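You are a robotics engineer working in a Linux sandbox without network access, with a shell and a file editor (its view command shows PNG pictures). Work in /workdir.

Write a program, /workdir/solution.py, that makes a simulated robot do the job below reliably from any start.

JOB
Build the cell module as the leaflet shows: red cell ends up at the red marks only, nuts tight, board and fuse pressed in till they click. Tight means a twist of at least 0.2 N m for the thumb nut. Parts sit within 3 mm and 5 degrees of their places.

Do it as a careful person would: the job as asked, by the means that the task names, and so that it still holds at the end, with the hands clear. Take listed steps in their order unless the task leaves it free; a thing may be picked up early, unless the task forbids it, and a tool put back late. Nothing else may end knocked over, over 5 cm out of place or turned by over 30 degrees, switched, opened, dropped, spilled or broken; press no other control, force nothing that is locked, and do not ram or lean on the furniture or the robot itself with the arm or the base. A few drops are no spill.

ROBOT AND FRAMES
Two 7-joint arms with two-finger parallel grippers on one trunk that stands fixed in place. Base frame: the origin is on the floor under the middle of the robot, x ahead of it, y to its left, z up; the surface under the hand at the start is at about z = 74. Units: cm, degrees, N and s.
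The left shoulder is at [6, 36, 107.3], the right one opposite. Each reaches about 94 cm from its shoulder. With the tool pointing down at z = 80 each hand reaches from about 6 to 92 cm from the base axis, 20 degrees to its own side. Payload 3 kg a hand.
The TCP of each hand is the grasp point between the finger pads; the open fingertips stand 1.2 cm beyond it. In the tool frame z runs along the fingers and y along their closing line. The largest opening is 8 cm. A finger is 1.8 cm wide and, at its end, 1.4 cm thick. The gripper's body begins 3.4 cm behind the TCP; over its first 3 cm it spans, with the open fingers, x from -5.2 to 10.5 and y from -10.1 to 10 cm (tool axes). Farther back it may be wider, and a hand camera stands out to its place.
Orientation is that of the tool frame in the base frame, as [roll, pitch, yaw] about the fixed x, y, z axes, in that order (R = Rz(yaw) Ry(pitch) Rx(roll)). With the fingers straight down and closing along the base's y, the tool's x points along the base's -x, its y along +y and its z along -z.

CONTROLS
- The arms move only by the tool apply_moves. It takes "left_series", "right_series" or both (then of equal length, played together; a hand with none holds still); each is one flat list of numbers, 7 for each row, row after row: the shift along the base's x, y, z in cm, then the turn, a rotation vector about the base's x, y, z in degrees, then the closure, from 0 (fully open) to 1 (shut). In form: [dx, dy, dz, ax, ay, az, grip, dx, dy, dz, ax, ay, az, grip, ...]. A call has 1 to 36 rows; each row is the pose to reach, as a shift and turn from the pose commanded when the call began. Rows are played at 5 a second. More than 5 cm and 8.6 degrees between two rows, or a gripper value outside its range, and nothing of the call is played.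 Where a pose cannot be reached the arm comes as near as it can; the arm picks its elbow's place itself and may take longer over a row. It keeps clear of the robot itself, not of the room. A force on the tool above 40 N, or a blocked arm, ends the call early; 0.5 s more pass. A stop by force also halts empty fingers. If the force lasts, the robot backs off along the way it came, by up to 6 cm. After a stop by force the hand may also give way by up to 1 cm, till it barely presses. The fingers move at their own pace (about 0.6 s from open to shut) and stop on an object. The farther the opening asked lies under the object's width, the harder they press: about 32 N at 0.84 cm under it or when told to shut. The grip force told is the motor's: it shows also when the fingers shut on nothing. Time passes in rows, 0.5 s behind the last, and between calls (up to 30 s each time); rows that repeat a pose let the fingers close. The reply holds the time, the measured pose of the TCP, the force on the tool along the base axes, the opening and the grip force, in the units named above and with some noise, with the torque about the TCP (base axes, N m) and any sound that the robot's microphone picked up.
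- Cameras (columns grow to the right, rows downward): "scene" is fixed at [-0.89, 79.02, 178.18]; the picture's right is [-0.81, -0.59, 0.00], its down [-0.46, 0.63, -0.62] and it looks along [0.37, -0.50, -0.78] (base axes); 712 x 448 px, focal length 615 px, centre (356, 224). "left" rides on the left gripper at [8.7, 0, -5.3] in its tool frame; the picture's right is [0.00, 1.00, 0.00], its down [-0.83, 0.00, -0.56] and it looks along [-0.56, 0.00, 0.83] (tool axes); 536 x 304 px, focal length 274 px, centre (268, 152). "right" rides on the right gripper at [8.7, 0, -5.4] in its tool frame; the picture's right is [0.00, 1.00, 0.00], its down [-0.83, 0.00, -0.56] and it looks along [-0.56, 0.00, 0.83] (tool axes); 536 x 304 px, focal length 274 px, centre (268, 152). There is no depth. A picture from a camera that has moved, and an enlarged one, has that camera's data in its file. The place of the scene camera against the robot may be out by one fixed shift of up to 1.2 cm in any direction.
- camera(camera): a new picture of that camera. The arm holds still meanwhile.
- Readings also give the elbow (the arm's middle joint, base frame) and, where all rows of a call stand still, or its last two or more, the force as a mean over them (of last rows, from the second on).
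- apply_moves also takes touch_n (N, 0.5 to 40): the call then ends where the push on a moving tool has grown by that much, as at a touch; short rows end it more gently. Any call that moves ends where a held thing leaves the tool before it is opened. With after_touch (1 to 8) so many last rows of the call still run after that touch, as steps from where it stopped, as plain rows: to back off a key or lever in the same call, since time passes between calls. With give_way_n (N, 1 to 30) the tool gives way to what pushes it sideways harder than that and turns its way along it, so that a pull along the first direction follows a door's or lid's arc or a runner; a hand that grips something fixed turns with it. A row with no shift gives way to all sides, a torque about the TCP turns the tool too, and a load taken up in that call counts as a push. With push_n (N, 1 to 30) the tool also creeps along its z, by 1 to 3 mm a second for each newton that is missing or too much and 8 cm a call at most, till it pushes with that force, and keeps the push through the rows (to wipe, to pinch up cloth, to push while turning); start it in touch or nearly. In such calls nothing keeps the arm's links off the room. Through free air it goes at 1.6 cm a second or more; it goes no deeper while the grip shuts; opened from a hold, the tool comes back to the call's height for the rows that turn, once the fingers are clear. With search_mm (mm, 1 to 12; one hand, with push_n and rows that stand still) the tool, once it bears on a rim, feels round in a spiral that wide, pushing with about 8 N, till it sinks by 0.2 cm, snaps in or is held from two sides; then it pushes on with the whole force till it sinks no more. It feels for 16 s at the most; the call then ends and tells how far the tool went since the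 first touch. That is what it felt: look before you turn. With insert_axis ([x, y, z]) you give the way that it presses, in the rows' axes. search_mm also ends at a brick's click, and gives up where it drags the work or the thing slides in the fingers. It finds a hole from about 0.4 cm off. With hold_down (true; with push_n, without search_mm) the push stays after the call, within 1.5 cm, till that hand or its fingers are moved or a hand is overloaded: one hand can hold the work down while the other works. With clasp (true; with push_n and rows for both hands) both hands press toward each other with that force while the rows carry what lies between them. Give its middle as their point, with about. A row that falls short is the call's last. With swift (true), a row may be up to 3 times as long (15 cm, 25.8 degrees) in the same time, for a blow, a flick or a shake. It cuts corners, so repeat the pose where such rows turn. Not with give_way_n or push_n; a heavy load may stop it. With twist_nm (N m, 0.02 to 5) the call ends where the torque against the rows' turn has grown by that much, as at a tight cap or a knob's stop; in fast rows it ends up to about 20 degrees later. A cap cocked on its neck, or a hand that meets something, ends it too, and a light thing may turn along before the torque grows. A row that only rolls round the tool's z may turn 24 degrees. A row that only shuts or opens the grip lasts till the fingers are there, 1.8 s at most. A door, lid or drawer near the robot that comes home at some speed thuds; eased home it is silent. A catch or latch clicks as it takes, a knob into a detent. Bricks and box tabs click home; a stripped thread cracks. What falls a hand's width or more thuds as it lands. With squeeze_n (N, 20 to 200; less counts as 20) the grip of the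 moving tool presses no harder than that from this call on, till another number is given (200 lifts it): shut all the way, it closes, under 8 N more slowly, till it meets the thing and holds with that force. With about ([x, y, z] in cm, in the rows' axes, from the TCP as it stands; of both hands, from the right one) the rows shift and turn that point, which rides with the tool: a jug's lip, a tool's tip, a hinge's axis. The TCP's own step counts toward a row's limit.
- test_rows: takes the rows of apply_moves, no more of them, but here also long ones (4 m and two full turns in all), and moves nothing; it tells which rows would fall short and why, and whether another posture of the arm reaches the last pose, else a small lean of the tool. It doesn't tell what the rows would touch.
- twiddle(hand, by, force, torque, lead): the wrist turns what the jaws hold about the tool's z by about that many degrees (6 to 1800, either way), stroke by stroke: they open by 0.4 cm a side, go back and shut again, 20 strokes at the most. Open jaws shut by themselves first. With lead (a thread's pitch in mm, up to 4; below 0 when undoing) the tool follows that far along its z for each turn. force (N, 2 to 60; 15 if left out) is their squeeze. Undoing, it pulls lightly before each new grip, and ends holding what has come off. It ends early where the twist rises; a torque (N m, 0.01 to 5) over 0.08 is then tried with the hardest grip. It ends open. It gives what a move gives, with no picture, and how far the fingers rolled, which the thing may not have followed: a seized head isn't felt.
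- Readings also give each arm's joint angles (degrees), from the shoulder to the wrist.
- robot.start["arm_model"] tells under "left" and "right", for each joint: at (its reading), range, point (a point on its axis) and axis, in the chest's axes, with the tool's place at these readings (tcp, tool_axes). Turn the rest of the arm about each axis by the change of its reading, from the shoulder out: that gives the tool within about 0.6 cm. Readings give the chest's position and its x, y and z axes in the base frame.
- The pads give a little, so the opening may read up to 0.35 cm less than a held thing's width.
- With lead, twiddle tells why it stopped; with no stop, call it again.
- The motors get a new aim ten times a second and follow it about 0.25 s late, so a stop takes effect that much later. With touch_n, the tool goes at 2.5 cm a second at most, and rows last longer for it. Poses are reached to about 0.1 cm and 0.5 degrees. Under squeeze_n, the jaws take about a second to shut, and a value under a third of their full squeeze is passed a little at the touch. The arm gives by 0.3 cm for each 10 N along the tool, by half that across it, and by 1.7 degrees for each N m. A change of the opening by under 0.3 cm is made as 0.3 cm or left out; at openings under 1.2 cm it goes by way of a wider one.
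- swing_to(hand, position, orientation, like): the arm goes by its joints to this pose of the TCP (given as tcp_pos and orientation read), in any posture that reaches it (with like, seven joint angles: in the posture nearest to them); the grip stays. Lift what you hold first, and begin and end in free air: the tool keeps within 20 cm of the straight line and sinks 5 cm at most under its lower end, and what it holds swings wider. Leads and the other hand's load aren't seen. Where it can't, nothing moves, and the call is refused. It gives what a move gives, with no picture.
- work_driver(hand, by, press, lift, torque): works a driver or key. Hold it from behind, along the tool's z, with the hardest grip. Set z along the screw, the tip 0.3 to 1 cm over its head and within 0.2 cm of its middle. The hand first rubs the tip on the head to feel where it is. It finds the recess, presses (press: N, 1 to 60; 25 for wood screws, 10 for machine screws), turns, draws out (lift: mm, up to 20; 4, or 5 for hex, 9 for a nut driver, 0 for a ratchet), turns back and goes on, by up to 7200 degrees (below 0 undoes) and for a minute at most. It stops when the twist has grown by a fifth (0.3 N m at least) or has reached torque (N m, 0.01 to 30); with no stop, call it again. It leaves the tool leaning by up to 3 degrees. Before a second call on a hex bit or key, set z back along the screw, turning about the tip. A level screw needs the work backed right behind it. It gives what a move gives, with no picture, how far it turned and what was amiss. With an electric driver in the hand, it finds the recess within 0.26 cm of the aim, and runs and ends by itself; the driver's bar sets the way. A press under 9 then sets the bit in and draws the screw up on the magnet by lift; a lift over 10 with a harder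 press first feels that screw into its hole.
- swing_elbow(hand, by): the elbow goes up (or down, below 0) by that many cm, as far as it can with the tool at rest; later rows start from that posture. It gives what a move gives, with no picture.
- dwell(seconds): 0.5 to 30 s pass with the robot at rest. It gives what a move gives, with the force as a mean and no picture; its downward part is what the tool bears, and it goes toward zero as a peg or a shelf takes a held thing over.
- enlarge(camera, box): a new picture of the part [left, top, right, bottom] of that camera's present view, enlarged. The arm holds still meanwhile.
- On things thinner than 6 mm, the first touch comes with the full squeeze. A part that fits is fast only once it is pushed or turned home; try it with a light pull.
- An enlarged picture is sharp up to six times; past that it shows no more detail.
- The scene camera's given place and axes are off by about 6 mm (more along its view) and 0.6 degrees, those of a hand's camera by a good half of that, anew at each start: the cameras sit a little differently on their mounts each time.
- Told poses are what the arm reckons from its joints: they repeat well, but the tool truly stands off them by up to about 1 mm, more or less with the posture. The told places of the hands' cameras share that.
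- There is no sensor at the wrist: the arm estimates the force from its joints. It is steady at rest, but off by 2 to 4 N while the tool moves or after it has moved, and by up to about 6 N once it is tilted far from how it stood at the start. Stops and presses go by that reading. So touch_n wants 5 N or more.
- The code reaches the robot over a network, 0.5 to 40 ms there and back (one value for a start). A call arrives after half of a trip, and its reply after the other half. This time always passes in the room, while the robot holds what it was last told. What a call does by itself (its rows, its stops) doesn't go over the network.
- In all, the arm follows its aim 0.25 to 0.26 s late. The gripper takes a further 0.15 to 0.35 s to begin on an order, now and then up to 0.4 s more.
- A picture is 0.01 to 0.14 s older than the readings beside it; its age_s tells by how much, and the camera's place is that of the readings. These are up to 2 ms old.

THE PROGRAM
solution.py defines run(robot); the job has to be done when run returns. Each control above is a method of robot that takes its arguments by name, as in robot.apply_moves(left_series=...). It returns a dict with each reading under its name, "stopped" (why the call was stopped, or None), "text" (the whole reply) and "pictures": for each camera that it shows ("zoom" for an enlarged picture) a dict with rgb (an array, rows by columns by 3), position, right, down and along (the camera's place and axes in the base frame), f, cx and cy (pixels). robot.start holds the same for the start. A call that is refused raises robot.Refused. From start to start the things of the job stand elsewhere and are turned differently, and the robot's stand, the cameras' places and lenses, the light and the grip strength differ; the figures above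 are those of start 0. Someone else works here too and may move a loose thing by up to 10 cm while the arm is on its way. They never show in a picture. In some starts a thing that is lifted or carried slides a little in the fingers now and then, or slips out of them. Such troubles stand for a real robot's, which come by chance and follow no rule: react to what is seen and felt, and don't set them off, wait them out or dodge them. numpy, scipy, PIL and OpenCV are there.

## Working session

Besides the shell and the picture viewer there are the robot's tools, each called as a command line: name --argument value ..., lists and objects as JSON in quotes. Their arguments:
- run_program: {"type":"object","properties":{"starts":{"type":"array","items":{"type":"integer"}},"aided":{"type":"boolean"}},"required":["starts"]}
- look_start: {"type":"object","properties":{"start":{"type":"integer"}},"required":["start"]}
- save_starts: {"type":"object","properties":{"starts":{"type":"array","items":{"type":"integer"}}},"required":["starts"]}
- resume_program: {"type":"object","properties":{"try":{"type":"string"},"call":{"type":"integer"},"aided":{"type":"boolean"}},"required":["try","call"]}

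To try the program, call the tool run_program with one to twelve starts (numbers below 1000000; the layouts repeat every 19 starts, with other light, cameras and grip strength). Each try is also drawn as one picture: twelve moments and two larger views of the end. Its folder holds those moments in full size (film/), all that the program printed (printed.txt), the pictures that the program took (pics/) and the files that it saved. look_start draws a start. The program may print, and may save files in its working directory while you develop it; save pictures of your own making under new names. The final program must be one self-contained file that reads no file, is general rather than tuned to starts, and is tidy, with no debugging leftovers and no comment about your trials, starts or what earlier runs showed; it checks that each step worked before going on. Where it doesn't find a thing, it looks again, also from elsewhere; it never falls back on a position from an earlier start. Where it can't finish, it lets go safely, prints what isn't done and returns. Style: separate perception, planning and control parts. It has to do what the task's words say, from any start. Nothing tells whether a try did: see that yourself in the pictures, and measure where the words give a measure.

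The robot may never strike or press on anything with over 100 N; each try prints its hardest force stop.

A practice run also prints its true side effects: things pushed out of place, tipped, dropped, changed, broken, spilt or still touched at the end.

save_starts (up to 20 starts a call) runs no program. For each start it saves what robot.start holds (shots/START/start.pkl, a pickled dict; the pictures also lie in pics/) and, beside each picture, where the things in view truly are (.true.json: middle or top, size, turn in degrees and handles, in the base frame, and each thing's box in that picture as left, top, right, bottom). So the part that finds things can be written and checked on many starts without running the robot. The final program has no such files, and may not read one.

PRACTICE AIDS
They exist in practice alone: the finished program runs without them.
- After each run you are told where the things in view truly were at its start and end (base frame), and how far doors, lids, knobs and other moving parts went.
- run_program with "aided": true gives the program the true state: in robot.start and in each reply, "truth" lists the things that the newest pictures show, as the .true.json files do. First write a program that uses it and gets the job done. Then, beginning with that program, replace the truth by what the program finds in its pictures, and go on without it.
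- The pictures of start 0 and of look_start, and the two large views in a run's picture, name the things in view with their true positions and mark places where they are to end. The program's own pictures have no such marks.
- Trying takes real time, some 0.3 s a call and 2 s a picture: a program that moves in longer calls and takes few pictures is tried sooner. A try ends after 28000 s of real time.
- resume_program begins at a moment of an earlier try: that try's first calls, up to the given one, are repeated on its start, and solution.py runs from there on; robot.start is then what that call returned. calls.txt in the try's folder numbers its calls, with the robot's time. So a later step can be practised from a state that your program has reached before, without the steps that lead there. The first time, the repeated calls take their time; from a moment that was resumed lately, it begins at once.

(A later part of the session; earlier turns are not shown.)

run_program --starts '[1000,1001,1002,1003,1004,1005,1006,1007,1008,1009,1010,1011]'

```text
start 1000: the program ran to its end; ended at 2106 s after 1151 calls; force stops 0; side effects: none; picture: runs/071_start1000/film.png
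truly, at the start (base frame, cm): battery base middle [64.8, -13.6, 79.4], turned -95.0 degrees; battery cell middle [63.3, 14.4, 77.9], turned 87.0 degrees; battery cell middle [53.1, 10.9, 77.9], turned 134.0 degrees; battery cell middle [68.1, 10.2, 77.9], turned -179.0 degrees; battery cell middle [58.3, 14.6, 77.9], turned -132.0 degrees; battery cell middle [52.6, 26.7, 77.5], turned -144.0 degrees; battery cell middle [62.9, 6.4, 77.9], turned -38.0 degrees; battery cell middle [57.9, 6.6, 77.9], turned 9.0 degrees; battery cell middle [73.0, 26.4, 77.5], turned -113.0 degrees; battery cell middle [53.0, 6.9, 77.9], turned 103.0 degrees; battery cell middle [69.8, 0.1, 75.5], turned -150.0 degrees; battery cell middle [58.1, 10.6, 77.9], turned -163.0 degrees; battery cell middle [48.3, 19.5, 77.5], turned -33.0 degrees; battery cell middle [63.5, 18.4, 77.9], turned -69.0 degrees; long contact strip middle [45.2, -42.6, 74.7], turned -81.0 degrees; short contact strip middle [46.3, -24.8, 74.7], turned 134.0 degrees
truly, at the end (base frame, cm): battery base middle [64.7, -13.6, 79.4], turned -95.0 degrees; battery cell middle [63.2, -8.5, 78.2], turned -151.0 degrees; battery cell middle [63.4, -6.0, 78.2], turned -164.0 degrees; battery cell middle [62.4, -18.3, 78.2], turned -57.0 degrees; battery cell middle [62.1, -20.8, 78.2], turned -11.0 degrees; battery cell middle [63.0, -10.9, 78.2], turned -148.0 degrees; battery cell middle [62.8, -13.4, 78.2], turned 83.0 degrees; battery cell middle [66.2, -18.7, 78.2], turned -174.0 degrees; battery cell middle [62.6, -15.9, 78.2], turned -52.0 degrees; long contact strip middle [62.9, -13.4, 81.9], turned -95.0 degrees; short contact strip middle [66.8, -12.5, 81.8], turned 85.0 degrees; clamp bar middle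 [64.8, -13.6, 83.6], turned -95.0 degrees; thumb nut middle [63.8, -23.8, 84.1], turned -142.0 degrees; thumb nut middle [65.6, -3.4, 84.2], turned 87.0 degrees; protection board middle [64.9, -11.6, 84.4], turned -95.0 degrees; fuse middle [64.4, -19.2, 85.0], turned -95.0 degrees
Looking again for the cell, which slipped out of the fingers.
Looking again for the cell, which slipped out of the fingers.
Looking again for the cell, which slipped out of the fingers.
Looking again for a thing that was moved.
Looking again for a way to take the cell.
Looking again for a way to take the cell.
Looking again for the cell, which slipped out of the fingers.
Looking again for the fuse.
The module is built.

start 1001: the program ran to its end; ended at 1380 s after 776 calls; force stops 0; side effects: none; picture: runs/071_start1001/film.png
truly, at the start (base frame, cm): battery base middle [53.3, -3.6, 79.4], turned 2.0 degrees; battery cell middle [49.2, 42.7, 77.5], turned -23.0 degrees; battery cell middle [46.1, 21.9, 77.9], turned 137.0 degrees; battery cell middle [61.1, 21.9, 77.9], turned -176.0 degrees; battery cell middle [51.1, 25.9, 77.9], turned -129.0 degrees; battery cell middle [40.8, 39.8, 77.5], turned 31.0 degrees; battery cell middle [56.1, 17.9, 77.9], turned -35.0 degrees; battery cell middle [51.1, 17.9, 77.9], turned 12.0 degrees; battery cell middle [60.9, 42.0, 77.5], turned -121.0 degrees; battery cell middle [46.1, 17.9, 77.9], turned 106.0 degrees; battery cell middle [67.2, 28.7, 77.5], turned -24.0 degrees; battery cell middle [51.1, 21.9, 77.9], turned -160.0 degrees; battery cell middle [46.1, 25.9, 77.9], turned -113.0 degrees; battery cell middle [56.1, 29.9, 77.9], turned -66.0 degrees; long contact strip middle [40.9, -29.5, 74.7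], turned 79.0 degrees; short contact strip middle [48.2, -24.2, 74.7], turned -89.0 degrees
truly, at the end (base frame, cm): battery base middle [53.2, -3.7, 79.4], turned 2.0 degrees; battery cell middle [45.8, -5.9, 78.2], turned -97.0 degrees; battery cell middle [53.1, -1.8, 78.2], turned 94.0 degrees; battery cell middle [60.6, -5.4, 78.2], turned 171.0 degrees; battery cell middle [48.3, -5.8, 78.2], turned -172.0 degrees; battery cell middle [45.7, -2.0, 78.2], turned -27.0 degrees; battery cell middle [58.2, -5.5, 78.2], turned -48.0 degrees; battery cell middle [55.6, -1.7, 78.2], turned -2.0 degrees; battery cell middle [50.6, -1.9, 78.2], turned -149.0 degrees; battery cell middle [48.2, -2.0, 78.2], turned 108.0 degrees; battery cell middle [55.8, -5.6, 78.2], turned -37.0 degrees; battery cell middle [53.2, -5.7, 78.2], turned 157.0 degrees; battery cell middle [50.8, -5.8, 78.2], turned -156.0 degrees; battery cell middle [58.1, -1.6, 78.2], turned -95.0 degrees; long contact strip middle [53.2, -5.6, 81.8], turned 2.0 degrees; short contact strip middle [51.9, -1.8, 81.8], turned 2.0 degrees
The module is built.

start 1002: the program ran to its end; ended at 1435 s after 819 calls; force stops 0; side effects: none; picture: runs/071_start1002/film.png
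truly, at the start (base frame, cm): battery base middle [46.4, -4.3, 79.4], turned -86.0 degrees; battery cell middle [49.9, 34.9, 77.5], turned 118.0 degrees; battery cell middle [37.5, 20.0, 77.9], turned 137.0 degrees; battery cell middle [52.5, 20.0, 77.9], turned -176.0 degrees; battery cell middle [42.5, 24.0, 77.9], turned -129.0 degrees; battery cell middle [36.6, 39.7, 77.5], turned -169.0 degrees; battery cell middle [47.5, 16.0, 77.9], turned -35.0 degrees; battery cell middle [34.3, 9.2, 77.5], turned 30.0 degrees; battery cell middle [61.9, 30.5, 77.5], turned -41.0 degrees; battery cell middle [37.5, 16.0, 77.9], turned 106.0 degrees; battery cell middle [60.9, 25.3, 77.5], turned -74.0 degrees; battery cell middle [42.5, 20.0, 77.9], turned -160.0 degrees; battery cell middle [37.5, 24.0, 77.9], turned -113.0 degrees; battery cell middle [47.5, 28.0, 77.9], turned -66.0 degrees; long contact strip middle [32.4, -33.7, 74.7], turned -94.0 degrees; short contact strip middle [41.3, -30.1, 74.7], turned -93.0 degrees
truly, at the end (base frame, cm): battery base middle [46.4, -4.3, 79.4], turned -86.0 degrees; battery cell middle [45.0, -11.9, 78.2], turned 158.0 degrees; battery cell middle [44.2, 0.5, 78.2], turned -155.0 degrees; battery cell middle [47.9, 3.3, 78.2], turned -151.0 degrees; battery cell middle [44.5, -4.5, 78.2], turned -60.0 degrees; battery cell middle [44.0, 2.9, 78.2], turned 34.0 degrees; battery cell middle [44.3, -2.0, 78.2], turned -82.0 degrees; battery cell middle [44.6, -6.9, 78.2], turned -115.0 degrees; battery cell middle [44.8, -9.5, 78.2], turned 174.0 degrees; battery cell middle [48.8, -9.2, 78.2], turned -106.0 degrees; long contact strip middle [44.5, -4.4, 81.8], turned -86.0 degrees; short contact strip middle [48.3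, -3.0, 81.8], turned -86.0 degrees; clamp bar middle [46.4, -4.3, 83.6], turned -86.0 degrees; thumb nut middle [47.2, -14.5, 84.1], turned -101.0 degrees; thumb nut middle [45.7, 5.8, 84.1], turned 38.0 degrees; protection board middle [46.3, -2.3, 84.4], turned -86.0 degrees
Looking again for the room round the long strip.
The module is built.

start 1003: the program ran to its end; ended at 1656 s after 974 calls; force stops 0; side effects: none; picture: runs/071_start1003/film.png
truly, at the start (base frame, cm): battery base middle [52.0, -6.9, 79.4], turned -93.0 degrees; battery cell middle [49.2, 35.6, 77.5], turned -125.0 degrees; battery cell middle [43.8, 18.2, 77.9], turned 137.0 degrees; battery cell middle [58.8, 18.1, 77.9], turned -176.0 degrees; battery cell middle [48.8, 22.2, 77.9], turned -129.0 degrees; battery cell middle [42.7, 36.7, 77.5], turned 174.0 degrees; battery cell middle [53.7, 14.2, 77.9], turned -35.0 degrees; battery cell middle [48.4, 7.7, 75.4], turned 1.0 degrees; battery cell middle [68.4, 25.6, 77.5], turned 126.0 degrees; battery cell middle [43.7, 14.2, 77.9], turned 106.0 degrees; battery cell middle [65.4, 20.3, 77.5], turned 166.0 degrees; battery cell middle [48.8, 18.2, 77.9], turned -160.0 degrees; battery cell middle [34.5, 15.9, 77.5], turned 146.0 degrees; battery cell middle [53.8, 26.2, 77.9], turned -66.0 degrees; long contact strip middle [37.2, -27.3, 74.7], turned 81.0 degrees; short contact strip middle [45.2, -35.2, 74.7], turned -82.0 degrees
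truly, at the end (base frame, cm): battery base middle [52.1, -7.0, 79.4], turned -93.0 degrees; battery cell middle [50.3, -4.4, 78.2], turned -173.0 degrees; battery cell middle [50.1, -6.9, 78.2], turned 119.0 degrees; battery cell middle [49.7, -14.3, 78.2], turned 151.0 degrees; battery cell middle [54.5, 0.4, 78.2], turned 14.0 degrees; battery cell middle [50.0, -9.3, 78.2], turned 94.0 degrees; battery cell middle [49.9, -11.8, 78.2], turned 87.0 degrees; battery cell middle [50.6, 0.5, 78.2], turned 149.0 degrees; battery cell middle [50.4, -1.9, 78.2], turned -178.0 degrees; battery cell middle [53.8, -12.1, 78.2], turned -103.0 degrees; long contact strip middle [50.2, -6.9, 81.9], turned -93.0 degrees; short contact strip middle [54.1, -5.8, 81.8], turned -94.0 degrees; clamp bar middle [52.2, -6.9, 83.6], turned -93.0 degrees; thumb nut middle [52.7, 3.2, 84.2], turned -81.0 degrees; thumb nut middle [51.5, -17.2, 84.1], turned -80.0 degrees; protection board middle [52.3, -4.9, 84.4], turned -93.0 degrees
Looking again for the cell, which slipped out of the fingers.
Looking again for the cell, which slipped out of the fingers.
Looking again for the board, which slipped out of the fingers.
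Looking again for the fuse, which slipped out of the fingers.
The module is built.

start 1004: the program ran to its end; ended at 1418 s after 821 calls; force stops 0; side effects: none; picture: runs/071_start1004/film.png
truly, at the start (base frame, cm): battery base middle [66.4, -16.7, 79.4], turned -87.0 degrees; battery cell middle [62.5, 14.0, 77.9], turned 90.0 degrees; battery cell middle [52.5, 10.0, 77.9], turned 137.0 degrees; battery cell middle [67.5, 10.0, 77.9], turned -176.0 degrees; battery cell middle [57.5, 14.0, 77.9], turned -129.0 degrees; battery cell middle [52.9, 25.4, 77.5], turned 99.0 degrees; battery cell middle [62.5, 6.0, 77.9], turned -35.0 degrees; battery cell middle [61.1, -0.2, 77.5], turned -100.0 degrees; battery cell middle [67.5, 18.0, 77.9], turned 59.0 degrees; battery cell middle [52.5, 6.0, 77.9], turned 106.0 degrees; battery cell middle [68.1, 0.5, 77.5], turned 157.0 degrees; battery cell middle [57.5, 10.0, 77.9], turned -160.0 degrees; battery cell middle [43.4, 3.1, 77.5], turned 102.0 degrees; battery cell middle [62.5, 18.0, 77.9], turned -66.0 degrees; long contact strip middle [44.4, -34.1, 74.7], turned -73.0 degrees; short contact strip middle [51.2, -54.9, 74.7], turned 110.0 degrees
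truly, at the end (base frame, cm): battery base middle [66.4, -16.8, 79.4], turned -87.0 degrees; battery cell middle [64.1, -11.9, 78.2], turned 110.0 degrees; battery cell middle [63.9, -9.5, 78.2], turned 172.0 degrees; battery cell middle [64.4, -16.8, 78.2], turned -46.0 degrees; battery cell middle [64.9, -24.3, 78.2], turned -125.0 degrees; battery cell middle [67.8, -9.2, 78.2], turned 35.0 degrees; battery cell middle [64.7, -21.7, 78.2], turned 80.0 degrees; battery cell middle [64.6, -19.3, 78.2], turned 130.0 degrees; battery cell middle [64.2, -14.4, 78.2], turned 75.0 degrees; long contact strip middle [64.4, -16.8, 81.8], turned -86.0 degrees; short contact strip middle [68.3, -15.4, 81.8], turned 93.0 degrees; clamp bar middle [66.4, -16.7, 83.6], turned -87.0 degrees; thumb nut middle [65.8, -6.6, 84.1], turned 32.0 degrees; thumb nut middle [66.9, -26.9, 84.1], turned 108.0 degrees; protection board middle [66.3, -14.7, 84.4], turned -87.0 degrees; fuse middle [66.8, -22.3, 85.1], turned -87.0 degrees
Looking again for a thing that was moved.
Looking again for a thing that was moved.
The module is built.

start 1005: the program ran to its end; ended at 2033 s after 1182 calls; force stops 0; side effects: none; picture: runs/071_start1005/film.png
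truly, at the start (base frame, cm): battery base middle [55.5, 0.9, 79.4], turned -89.0 degrees; battery cell middle [52.5, 29.0, 77.9], turned 90.0 degrees; battery cell middle [42.5, 25.0, 77.9], turned 137.0 degrees; battery cell middle [57.5, 25.0, 77.9], turned -176.0 degrees; battery cell middle [47.5, 29.0, 77.9], turned -129.0 degrees; battery cell middle [42.5, 33.0, 77.9], turned -82.0 degrees; battery cell middle [52.5, 21.0, 77.9], turned -35.0 degrees; battery cell middle [47.5, 21.0, 77.9], turned 12.0 degrees; battery cell middle [52.3, 39.2, 77.5], turned 83.0 degrees; battery cell middle [42.5, 21.0, 77.9], turned 106.0 degrees; battery cell middle [61.5, 14.3, 75.0], turned -168.0 degrees; battery cell middle [47.5, 25.0, 77.9], turned -160.0 degrees; battery cell middle [36.8, 36.9, 77.5], turned 64.0 degrees; battery cell middle [52.5, 33.0, 77.9], turned -66.0 degrees; long contact strip middle [34.1, -14.8, 74.7], turned -95.0 degrees; short contact strip middle [44.4, -22.1, 74.7], turned -80.0 degrees
truly, at the end (base frame, cm): battery base middle [55.3, 0.8, 79.4], turned -90.0 degrees; battery cell middle [53.5, -1.7, 78.2], turned 60.0 degrees; battery cell middle [53.4, -6.6, 78.2], turned 154.0 degrees; battery cell middle [53.4, 3.3, 78.2], turned -112.0 degrees; battery cell middle [57.3, 5.7, 78.2], turned -132.0 degrees; battery cell middle [53.4, 8.2, 78.2], turned 47.0 degrees; battery cell middle [53.4, 0.8, 78.2], turned 91.0 degrees; battery cell middle [57.3, 8.2, 78.2], turned 88.0 degrees; battery cell middle [53.5, -4.2, 78.2], turned 170.0 degrees; battery cell middle [53.4, 5.8, 78.2], turned -96.0 degrees; long contact strip middle [53.5, 0.8, 81.8], turned -90.0 degrees; short contact strip middle [57.3, 2.1, 81.8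], turned -90.0 degrees; clamp bar middle [55.4, 0.8, 83.6], turned -90.0 degrees; thumb nut middle [55.3, -9.4, 84.1], turned -90.0 degrees; thumb nut middle [55.4, 11.0, 84.1], turned -52.0 degrees; protection board middle [55.4, 2.8, 84.4], turned -90.0 degrees
Looking again for the cell, which slipped out of the fingers.
Looking again for the cell, which slipped out of the fingers.
Looking again for the cell in the fingers.
Looking again for the cell, which slipped out of the fingers.
Looking again for the cell, which slipped out of the fingers.
Looking again for the long strip, which slipped out of the fingers.
Looking again for a thing that was moved.
Looking again for the room for the fingers, in which the fuse has slid.
Looking again for a thing that was moved.
The module is built.

start 1006: the program ran to its end; ended at 1461 s after 842 calls; force stops 0; side effects: none; picture: runs/071_start1006/film.png
truly, at the start (base frame, cm): battery base middle [63.2, -8.8, 79.4], turned -85.0 degrees; battery cell middle [64.3, 18.8, 77.9], turned 91.0 degrees; battery cell middle [54.3, 14.7, 77.9], turned 138.0 degrees; battery cell middle [69.3, 14.9, 77.9], turned -175.0 degrees; battery cell middle [59.3, 18.8, 77.9], turned -128.0 degrees; battery cell middle [46.6, 20.5, 77.5], turned 85.0 degrees; battery cell middle [64.4, 10.8, 77.9], turned -34.0 degrees; battery cell middle [59.1, 4.3, 75.5], turned 176.0 degrees; battery cell middle [82.7, 25.0, 77.5], turned 118.0 degrees; battery cell middle [54.4, 10.7, 77.9], turned 107.0 degrees; battery cell middle [78.7, 16.0, 77.5], turned -112.0 degrees; battery cell middle [59.3, 14.8, 77.9], turned -159.0 degrees; battery cell middle [54.3, 18.7, 77.9], turned -112.0 degrees; battery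 cell middle [64.2, 22.8, 77.9], turned -65.0 degrees; long contact strip middle [49.0, -30.6, 74.7], turned -173.0 degrees; short contact strip middle [47.5, -42.8, 74.7], turned 92.0 degrees
truly, at the end (base frame, cm): battery base middle [63.3, -8.8, 79.4], turned -85.0 degrees; battery cell middle [61.6, -11.5, 78.2], turned 66.0 degrees; battery cell middle [61.0, -4.0, 78.2], turned 128.0 degrees; battery cell middle [61.2, -6.4, 78.2], turned 160.0 degrees; battery cell middle [60.7, -1.6, 78.2], turned 75.0 degrees; battery cell middle [64.8, -3.7, 78.2], turned -45.0 degrees; battery cell middle [61.4, -9.0, 78.2], turned 97.0 degrees; battery cell middle [65.1, -6.1, 78.2], turned -139.0 degrees; battery cell middle [61.8, -13.9, 78.2], turned 175.0 degrees; battery cell middle [62.1, -16.4, 78.2], turned -137.0 degrees; long contact strip middle [61.4, -9.0, 81.9], turned -85.0 degrees; short contact strip middle [65.2, -7.4, 81.8], turned 95.0 degrees; clamp bar middle [63.4, -8.7, 83.6], turned -85.0 degrees; thumb nut middle [64.2, -18.9, 84.1], turned 21.0 degrees; thumb nut middle [62.5, 1.4, 84.2], turned 142.0 degrees; protection board middle [63.3, -6.7, 84.4], turned -85.0 degrees
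The module is built.

start 1007: the program ran to its end; ended at 1449 s after 810 calls; force stops 0; side effects: none; picture: runs/071_start1007/film.png
truly, at the start (base frame, cm): battery base middle [49.6, 2.6, 79.4], turned -89.0 degrees; battery cell middle [46.6, 31.2, 77.9], turned 103.0 degrees; battery cell middle [37.7, 25.0, 77.9], turned 150.0 degrees; battery cell middle [52.3, 28.4, 77.9], turned -163.0 degrees; battery cell middle [41.7, 30.0, 77.9], turned -116.0 degrees; battery cell middle [30.2, 31.5, 77.5], turned -127.0 degrees; battery cell middle [48.4, 23.4, 77.9], turned -22.0 degrees; battery cell middle [36.3, 12.3, 77.5], turned -6.0 degrees; battery cell middle [50.5, 36.2, 77.9], turned 72.0 degrees; battery cell middle [38.6, 21.1, 77.9], turned 119.0 degrees; battery cell middle [54.9, 17.2, 75.0], turned -169.0 degrees; battery cell middle [42.6, 26.1, 77.9], turned -147.0 degrees; battery cell middle [36.8, 28.9, 77.9], turned -100.0 degrees; battery cell middle [45.7, 35.0, 77.9], turned -53.0 degrees; long contact strip middle [30.3, -1.8, 74.7], turned -97.0 degrees; short contact strip middle [34.2, -21.5, 74.7], turned -88.0 degrees
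truly, at the end (base frame, cm): battery base middle [49.6, 2.6, 79.4], turned -89.0 degrees; battery cell middle [47.6, 5.1, 78.2], turned 80.0 degrees; battery cell middle [47.8, -4.8, 78.2], turned 152.0 degrees; battery cell middle [47.6, 7.5, 78.2], turned -145.0 degrees; battery cell middle [51.6, 5.2, 78.2], turned -157.0 degrees; battery cell middle [47.7, 2.6, 78.2], turned -52.0 degrees; battery cell middle [47.7, 0.2, 78.2], turned -5.0 degrees; battery cell middle [47.6, 10.0, 78.2], turned 43.0 degrees; battery cell middle [51.6, 2.6, 78.2], turned 104.0 degrees; battery cell middle [47.8, -2.3, 78.2], turned -176.0 degrees; long contact strip middle [47.7, 2.6, 81.9], turned -89.0 degrees; short contact strip middle [51.6, 3.9, 81.8], turned -90.0 degrees; clamp bar middle [49.7, 2.7, 83.6], turned -89.0 degrees; thumb nut middle [49.7, -7.6, 84.1], turned -142.0 degrees; thumb nut middle [49.5, 12.8, 84.2], turned 180.0 degrees; protection board middle [49.7, 4.7, 84.4], turned -89.0 degrees
The module is built.

start 1008: the program ran to its end; ended at 271 s after 230 calls; force stops 0; side effects: none; picture: runs/071_start1008/film.png
truly, at the start (base frame, cm): battery base middle [54.0, 0.0, 79.4], turned 91.0 degrees; battery cell middle [57.5, 29.0, 77.9], turned 90.0 degrees; battery cell middle [47.5, 25.0, 77.9], turned 137.0 degrees; battery cell middle [62.5, 25.0, 77.9], turned -176.0 degrees; battery cell middle [52.5, 29.0, 77.9], turned -129.0 degrees; battery cell middle [59.1, 43.3, 77.5], turned -158.0 degrees; battery cell middle [57.5, 21.0, 77.9], turned -35.0 degrees; battery cell middle [52.5, 21.0, 77.9], turned 12.0 degrees; battery cell middle [53.5, 43.3, 77.5], turned -65.0 degrees; battery cell middle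 [47.5, 21.0, 77.9], turned 106.0 degrees; battery cell middle [75.6, 25.3, 77.5], turned 111.0 degrees; battery cell middle [52.5, 25.0, 77.9], turned -160.0 degrees; battery cell middle [39.1, 20.3, 77.5], turned 106.0 degrees; battery cell middle [57.5, 33.0, 77.9], turned -66.0 degrees; long contact strip middle [42.2, -10.5, 74.7], turned -109.0 degrees; short contact strip middle [48.1, -30.3, 74.7], turned 67.0 degrees
truly, at the end (base frame, cm): battery base middle [54.0, 0.0, 79.4], turned 91.0 degrees; battery cell middle [57.5, 29.0, 77.9], turned 90.0 degrees; battery cell middle [47.5, 25.0, 77.9], turned 137.0 degrees; battery cell middle [62.5, 25.0, 77.9], turned -176.0 degrees; battery cell middle [52.5, 29.0, 77.9], turned -129.0 degrees; battery cell middle [59.1, 43.3, 77.5], turned -158.0 degrees; battery cell middle [57.5, 21.0, 77.9], turned -35.0 degrees; battery cell middle [52.5, 21.0, 77.9], turned 12.0 degrees; battery cell middle [53.5, 43.3, 77.5], turned -65.0 degrees; battery cell middle [47.5, 21.0, 77.9], turned 106.0 degrees; battery cell middle [75.6, 25.3, 77.5], turned 111.0 degrees; battery cell middle [52.5, 25.0, 77.9], turned -160.0 degrees; battery cell middle [57.5, 33.0, 77.9], turned -66.0 degrees; long contact strip middle [42.2, -10.5, 74.7], turned -109.0 degrees; short contact strip middle [48.1, -30.3, 74.7], turned 67.0 degrees; clamp bar middle [57.7, -29.3, 75.0], turned -91.0 degrees
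Looking again for the base.
Looking again for the base.
Looking again for the base.
Looking again for the base.
Looking again for the base.
Looking again for the base.
Looking again for the base.
Looking again for the base.
Not done: everything.

start 1009: the program ran to its end; ended at 1190 s after 685 calls; force stops 0; side effects: pack cell3 on the floor; pack cell4 on the floor; picture: runs/071_start1009/film.png
truly, at the start (base frame, cm): battery base middle [51.4, -8.0, 79.4], turned -101.0 degrees; battery cell middle [41.4, 29.4, 77.5], turned -93.0 degrees; battery cell middle [42.5, 15.0, 77.9], turned 137.0 degrees; battery cell middle [64.1, 13.7, 75.0], turned -93.0 degrees; battery cell middle [47.5, 19.0, 77.9], turned -129.0 degrees; battery cell middle [36.0, 18.7, 77.5], turned -23.0 degrees; battery cell middle [52.5, 11.0, 77.9], turned -35.0 degrees; battery cell middle [47.5, 11.0, 77.9], turned 12.0 degrees; battery cell middle [69.0, 15.5, 77.5], turned 140.0 degrees; battery cell middle [42.5, 11.0, 77.9], turned 106.0 degrees; battery cell middle [63.9, 19.1, 77.5], turned -60.0 degrees; battery cell middle [47.5, 15.0, 77.9], turned -160.0 degrees; battery cell middle [42.5, 19.0, 77.9], turned -113.0 degrees; battery cell middle [52.5, 23.0, 77.9], turned -66.0 degrees; long contact strip middle [38.8, -32.7, 74.7], turned 76.0 degrees; short contact strip middle [45.7, -37.0, 74.7], turned 91.0 degrees
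truly, at the end (base frame, cm): battery base middle [51.4, -8.0, 79.4], turned -101.0 degrees; battery cell middle [49.9, -5.3, 78.2], turned -119.0 degrees; battery cell middle [49.5, -7.7, 78.2], turned 125.0 degrees; battery cell middle [53.8, 79.2, 1.1], turned -176.0 degrees; battery cell middle [71.0, 48.5, 1.1], turned -70.0 degrees; battery cell middle [50.8, -0.4, 78.2], turned -5.0 degrees; battery cell middle [53.3, -8.5, 78.2], turned -46.0 degrees; battery cell middle [48.0, -15.0, 78.2], turned -14.0 degrees; battery cell middle [52.8, -10.9, 78.2], turned 97.0 degrees; battery cell middle [48.5, -12.6, 78.2], turned 92.0 degrees; battery cell middle [49.0, -10.1, 78.2], turned -86.0 degrees; battery cell middle [52.3, -13.3, 78.2], turned 174.0 degrees; battery cell middle [53.8, -6.0, 78.2], turned -21.0 degrees; battery cell middle [50.5, -2.9, 78.2], turned -92.0 degrees; long contact strip middle [38.8, -32.7, 74.7], turned 76.0 degrees; short contact strip middle [45.7, -37.0, 74.7], turned 91.0 degrees
Looking again for the cell, which slipped out of the fingers.
Looking again for the cell, which slipped out of the fingers.
Looking again for the cell, which slipped out of the fingers.
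Looking again for a way to take the cell.
Looking again for a way to take the cell.
Looking again for a way to take the cell.
Looking again for a way to take the cell.
Looking again for a way to take the cell.
Looking again for a way to take the cell.
Looking again for a way to take the cell.
Not done: cell 2 of the short row, cell 1 of the short row, blue strip, orange strip, clamp bar, first nut, second nut, board, fuse.

start 1010: the program ran to its end; ended at 3393 s after 1997 calls; force stops 0; side effects: none; picture: runs/071_start1010/film.png
truly, at the start (base frame, cm): battery base middle [50.6, -13.8, 79.4], turned 83.0 degrees; battery cell middle [47.5, 14.0, 77.9], turned 90.0 degrees; battery cell middle [37.5, 10.0, 77.9], turned 137.0 degrees; battery cell middle [59.9, 12.2, 75.0], turned 92.0 degrees; battery cell middle [42.5, 14.0, 77.9], turned -129.0 degrees; battery cell middle [31.2, 19.1, 77.5], turned -4.0 degrees; battery cell middle [47.5, 6.0, 77.9], turned -35.0 degrees; battery cell middle [42.5, 6.0, 77.9], turned 12.0 degrees; battery cell middle [42.5, 27.0, 77.5], turned -7.0 degrees; battery cell middle [37.5, 6.0, 77.9], turned 106.0 degrees; battery cell middle [51.1, 1.1, 77.5], turned -9.0 degrees; battery cell middle [42.5, 10.0, 77.9], turned -160.0 degrees; battery cell middle [37.5, 14.0, 77.9], turned -113.0 degrees; battery cell middle [47.5, 18.0, 77.9], turned -66.0 degrees; long contact strip middle [34.6, -24.9, 74.7], turned -122.0 degrees; short contact strip middle [33.6, -44.4, 74.7], turned -105.0 degrees
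truly, at the end (base frame, cm): battery base middle [50.5, -13.9, 79.4], turned 82.0 degrees; battery cell middle [48.9, -11.1, 78.2], turned 57.0 degrees; battery cell middle [47.9, -18.5, 78.2], turned -152.0 degrees; battery cell middle [48.3, -16.1, 78.2], turned -42.0 degrees; battery cell middle [51.5, -21.5, 78.2], turned 4.0 degrees; battery cell middle [53.4, -6.7, 78.2], turned -30.0 degrees; battery cell middle [47.7, -21.0, 78.2], turned -32.0 degrees; battery cell middle [49.2, -8.7, 78.2], turned -168.0 degrees; battery cell middle [48.6, -13.7, 78.2], turned -89.0 degrees; long contact strip middle [52.4, -14.1, 81.9], turned 83.0 degrees; short contact strip middle [48.4, -14.8, 81.8], turned -98.0 degrees; clamp bar middle [50.5, -13.9, 83.6], turned 82.0 degrees; thumb nut middle [49.2, -24.0, 84.2], turned -100.0 degrees; thumb nut middle [51.9, -3.7, 84.1], turned 86.0 degrees; protection board middle [50.2, -15.9, 84.4], turned 82.0 degrees; fuse middle [37.5, -32.0, 74.4], turned -1.0 degrees
Looking again for the fuse.
Not done: fuse.

start 1011: the program ran to its end; ended at 1778 s after 1023 calls; force stops 0; side effects: none; picture: runs/071_start1011/film.png
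truly, at the start (base frame, cm): battery base middle [65.0, -2.4, 79.4], turned -86.0 degrees; battery cell middle [58.2, 27.6, 77.9], turned 97.0 degrees; battery cell middle [48.8, 22.3, 77.9], turned 144.0 degrees; battery cell middle [63.7, 24.2, 77.9], turned -169.0 degrees; battery cell middle [53.2, 26.9, 77.9], turned -122.0 degrees; battery cell middle [47.8, 30.3, 77.9], turned -75.0 degrees; battery cell middle [59.2, 19.6, 77.9], turned -28.0 degrees; battery cell middle [51.4, 9.8, 77.5], turned 142.0 degrees; battery cell middle [77.1, 31.4, 77.5], turned -56.0 degrees; battery cell middle [49.3, 18.4, 77.9], turned 113.0 degrees; battery cell middle [64.2, 20.2, 77.9], turned 160.0 degrees; battery cell middle [53.7, 23.0, 77.9], turned -153.0 degrees; battery cell middle [48.3, 26.3, 77.9], turned -106.0 degrees; battery cell middle [57.7, 31.5, 77.9], turned -59.0 degrees; long contact strip middle [43.9, -15.6, 74.7], turned -92.0 degrees; short contact strip middle [54.0, -27.7, 74.7], turned 109.0 degrees
truly, at the end (base frame, cm): battery base middle [65.3, -2.4, 79.4], turned -86.0 degrees; battery cell middle [66.8, 5.1, 78.2], turned -112.0 degrees; battery cell middle [63.1, 2.5, 78.2], turned 133.0 degrees; battery cell middle [63.9, -10.0, 78.2], turned 150.0 degrees; battery cell middle [63.3, -0.1, 78.2], turned -100.0 degrees; battery cell middle [62.9, 4.9, 78.2], turned 148.0 degrees; battery cell middle [63.4, -2.5, 78.2], turned 102.0 degrees; battery cell middle [63.8, -7.5, 78.2], turned -179.0 degrees; battery cell middle [63.6, -4.9, 78.2], turned -132.0 degrees; long contact strip middle [63.4, -2.5, 81.8], turned -86.0 degrees; short contact strip middle [67.2, -1.0, 81.8], turned 94.0 degrees; clamp bar middle [65.4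, -2.3, 83.6], turned -86.0 degrees; thumb nut middle [66.0, -12.6, 84.1], turned -3.0 degrees; thumb nut middle [64.7, 7.8, 84.1], turned 153.0 degrees; protection board middle [65.3, -0.3, 84.4], turned -86.0 degrees; fuse middle [65.9, -7.9, 85.1], turned -87.0 degrees
Looking again for the cell, which slipped out of the fingers.
Looking again for the cell, which slipped out of the fingers.
Looking again for the cell, which slipped out of the fingers.
Looking again for the room round the long strip.
The module is built.
```

View /workdir/runs/071_start1008/film.png

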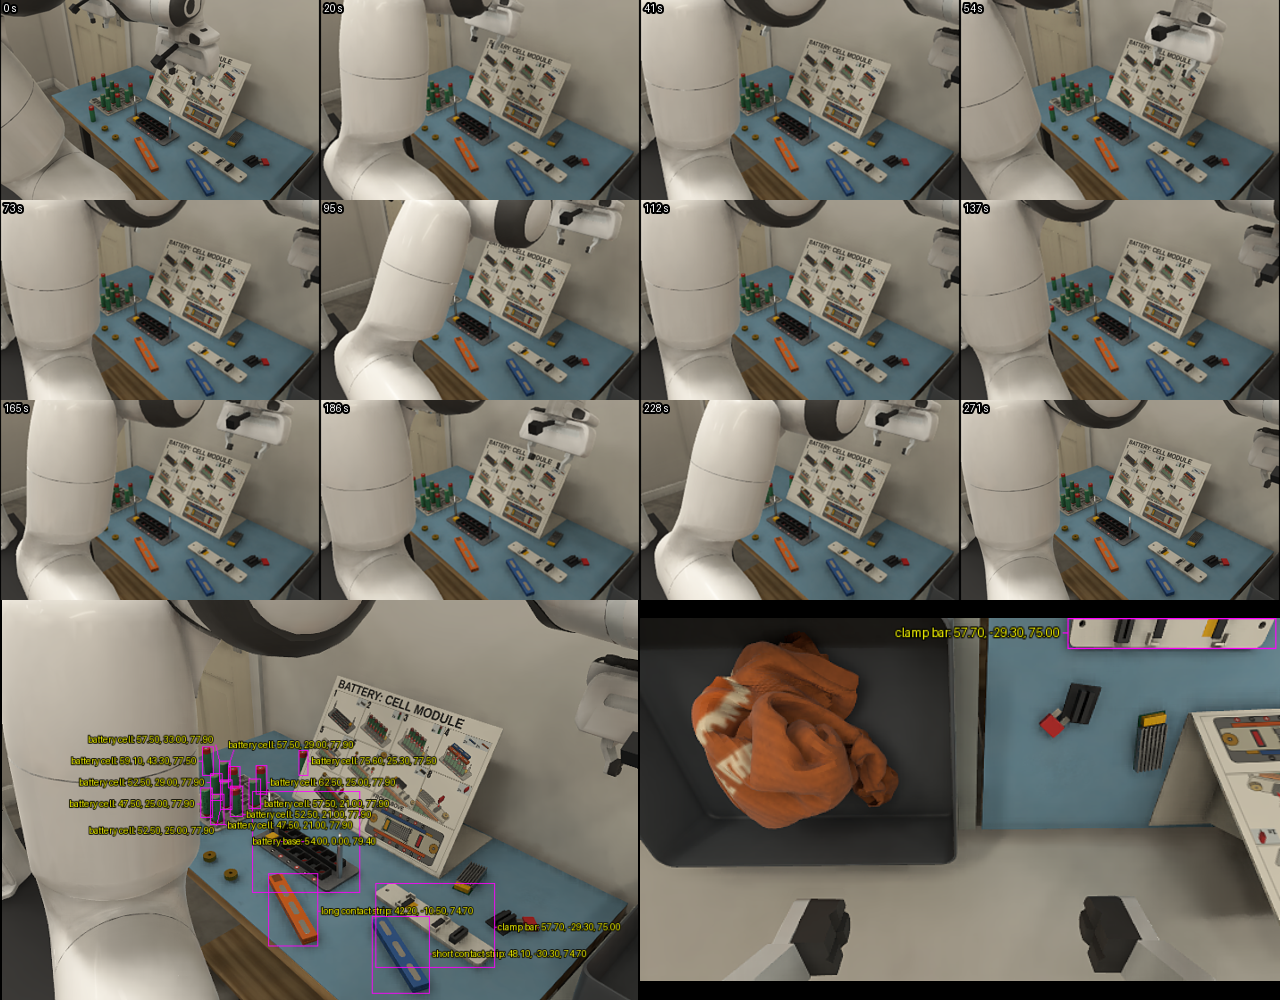

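```bash
cd /workdir; ls runs/071_start1008 runs/071_start1008/pics | head -60; head -50 runs/071_start1008/calls.txt | cut -c1-150; cat dev/h_common.py; cat dev/h2.py
```

```text
runs/071_start1008:
calls.txt
film
film.png
pics
printed.txt
solution.py

runs/071_start1008/pics:
000_left.json
000_left.png
000_right.json
000_right.png
000_scene.json
000_scene.png
003_left.json
003_left.png
006_right.json
006_right.png
012_left.json
012_left.png
016_left.json
016_left.png
019_left.json
019_left.png
025_right.json
025_right.png
028_right.json
028_right.png
031_right.json
031_right.png
035_left.json
035_left.png
039_right.json
039_right.png
045_left.json
045_left.png
048_left.json
048_left.png
051_left.json
051_left.png
057_right.json
057_right.png
061_right.json
061_right.png
064_right.json
064_right.png
068_left.json
068_left.png
072_right.json
072_right.png
078_left.json
078_left.png
081_left.json
081_left.png
084_left.json
084_left.png
090_right.json
090_right.png
094_right.json
1 0.0 s test_rows
2 1.8 s apply_moves
3 1.8 s camera
4 1.8 s test_rows
5 3.5 s apply_moves
6 3.5 s camera
7 6.3 s apply_moves
8 7.3 s swing_to
9 7.3 s test_rows
10 9.2 s apply_moves
11 9.2 s camera
12 9.2 s test_rows
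13 11.6 s apply_moves
14 11.6 s camera
15 11.6 s test_rows
16 13.5 s apply_moves
17 13.5 s camera
18 15.6 s apply_moves
19 16.5 s swing_to
20 16.5 s test_rows
21 20.0 s apply_moves
22 20.0 s camera
23 20.0 s test_rows
24 22.3 s apply_moves
25 22.3 s camera
26 22.3 s test_rows
27 24.2 s apply_moves
28 24.2 s camera
29 29.9 s test_rows
30 32.8 s apply_moves
31 32.8 s camera
32 32.8 s test_rows
33 35.1 s apply_moves
34 35.1 s camera
35 37.9 s apply_moves
36 38.7 s swing_to
37 38.7 s test_rows
38 40.6 s apply_moves
39 40.6 s camera
40 40.6 s test_rows
41 42.9 s apply_moves
42 42.9 s camera
43 42.9 s test_rows
44 44.9 s apply_moves
45 44.9 s camera
46 47.0 s apply_moves
47 47.8 s swing_to
48 47.8 s test_rows
49 51.3 s apply_moves
50 51.3 s camera


# ---- dev harness
import pickle, time, traceback, base64, zlib
np.set_printoptions(precision=2, suppress=True, linewidth=200)
import builtins
_log = open('log.txt', 'a', buffering=1) if __name__ != 'solution_check' else None
def print(*a, **k): builtins.print(*a, **k, file=_log)
_jl = open('joints.txt', 'a', buffering=1) if __name__ != 'solution_check' else None
_fit, _count = fit, [0]
_nm = lambda b: getattr(getattr(b, 'kind', None), 'name', None)
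_K = {k.name: k for k in list(globals().values()) if isinstance(k, Kind)}
def _pic(p):
    return dict(rgb=p.rgb, f=p.focal, cx=p.centre[0], cy=p.centre[1], position=p.told[:3, 3], right=p.told[:3, 0], down=p.told[:3, 1], along=p.told[:3, 2], mount=p.mount.pose, tool=p.riders[0].pose, open=-2 * p.riders[0].shape.low[1] - 5.4, riders=[(_nm(b), b.pose) for b in p.riders[1:]])
def fit(pictures, spreads, others=(), reach=0.6, rounds=6, **k):
    before = {t: t.pose for t in spreads}
    share = _fit(pictures, spreads, others, reach, rounds, **k)
    if 0 < len(pictures) <= 3 and rounds > 6 or k:
        _count[0] += 1
        bodies = [t for t in spreads if isinstance(t, Body)]
        print('  [%d]' % _count[0], end='')
        pickle.dump(dict(pics=[_pic(p) for p in pictures],
                         free=[(_nm(b).replace('module', 'base'), before[b], b.pose, spreads[b]) for b in bodies], others=[(_nm(b), b.pose) for b in others if b not in bodies and _nm(b)], reach=reach), open('fit%03d.pkl' % _count[0], 'wb'))
    return share
class Counted:
    def __init__(self, robot, state=None):
        self._r, self.n, self.Refused = robot, 0, robot.Refused
        self.start = dict(robot.start)
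        if state:
            self.start.update(state['start']); self.n = state['n']
    def __getattr__(self, name):
        def f(**k):
            self.n += 1
            r = getattr(self._r, name)(**k)
            self.last = r
            for sd in ('left', 'right'):
                if sd + '_elbow' in r and (k.get('hand') == sd or sd + '_series' in k) and name != 'test_rows': _jl.write('%d %s %s %s %s %s %s\n' % (self.n, name, sd, r[sd + '_joint angles'], r[sd + '_elbow'], r[sd + '_tcp_pos'], r[sd + '_orientation']))
            if name == 'test_rows' and 'fall short' in r['text']: print('   call', self.n, 'test:', r['text'][:260])
            if r.get('stopped') or r.get('heard'): print('   call', self.n, name, 'STOP', (r.get('stopped') or '').replace('the force on the tool changed by as much as was asked; the commanded pose now lies on the row\'s line, as far along as the tool got', 'touch'), '| sound', r.get('heard'))
            return r
        return f
def save_state(job, robot, done):
    S = job.scene; T = lambda t: t and (t.kind.name, t.pose)
    p0 = robot.start['pictures']
    st = dict(measured=1, n=robot.n, done=done, low=S.low, high=S.high, fixed=[T(t) for t in (S.leaflet, S.base, S.tray, S.stand)], loose=[T(t) for t in S.loose], mounted=[T(t) for t in S.mounted], seats=[t.seat.name for t in S.mounted], fast=[t.fast for t in S.mounted], order=[t.name for t in job.seats],
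              arms=[dict(mount=a.mount.pose, parked=a.parked, asked=a.asked, load=T(a.load), hold=a.hold, grip=a.grip and tuple(a.grip)) for a in job.arms],
              start=dict(arm_model=robot.start['arm_model'], pictures={k: dict(f=p0[k]['f'], position=[0,0,0], right=[1,0,0], down=[0,1,0], along=[0,0,1], rgb=np.zeros(p0[k]['rgb'].shape[:2] + (0,))) for k in ('left', 'right')}))
    pickle.dump(st, open('state%04d.pkl' % robot.n, 'wb'))
def begin(robot):
    st = pickle.loads(zlib.decompress(base64.b64decode(STATE))) if 'STATE' in globals() else None
    robot = Counted(robot, st); job = Job(robot); S = job.scene
    if not st:
        return robot, job, 0
    T = lambda t: t and Thing(_K[t[0]], t[1])
    S.set_table(st['low'], st['high']); S.leaflet, S.base, S.tray, S.stand = map(T, st['fixed']); S.loose = list(map(T, st['loose']))
    N = {t.name: t for t in assembly_order(S.base, job.arms[0].reach.shoulder)}; job.seats = [N[n] for n in st['order']]
    for t, n in zip(st['mounted'], st['seats']):
        x = T(t); S.mount(x, N[n]); x.fast = st.get('fast', [False] * 30)[st['seats'].index(n)]
        if st.get('measured'): x.pose = t[1]; S.mounted[x] = inverse(S.base.pose) @ t[1]
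    for a, d in zip(job.arms, st['arms']):
        a.read(robot.start)
        a.mount.pose, a.parked, a.asked, a.load, a.hold, a.grip = d['mount'], d['parked'], d['asked'], T(d['load']), d['hold'], d['grip'] and Grip(*d['grip'])
    return robot, job, st['done']
def run(robot):
    t0=time.time();robot,job,done=begin(robot);adv,rec,fas=job.advance,job.recover,job.fasten
    class Done(Exception): pass
    def head(seat,tag):
        save_state(job,robot,0)
        k=[s.name for s in job.seats].index(seat.name)
        if k>=UPTO: raise Done
        print('==',k,tag,seat.name,'call',robot.n,'real %.0f'%(time.time()-t0))
    def advance(seat,**kw): head(seat,'');adv(seat,**kw)
    def fasten(seat): head(seat,'fasten');fas(seat)
    def recover(n):
        save_state(job,robot,-1);print('== recover',n,'call',robot.n);recs.append(n)
        if len(recs)>globals().get('MOSTREC',14): raise Done
        rec(n);print('   loose',[(t.kind.name,*np.round(t.position,1).tolist(),round(tilt_of(t.pose))) for t in job.scene.loose])
    recs=[];job.advance,job.recover,job.fasten=advance,recover,fasten
    if done<0: job.recover(1)
    if 'PRE' in globals(): PRE(job)
    try: job.build();save_state(job,robot,0);job.work_left() or job.review();job.leave()
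    except Done: pass
    builtins.print('END call',robot.n,'real %.0f'%(time.time()-t0),'recoveries',len(recs),[s.name for s in job.work_left()][:1])
```

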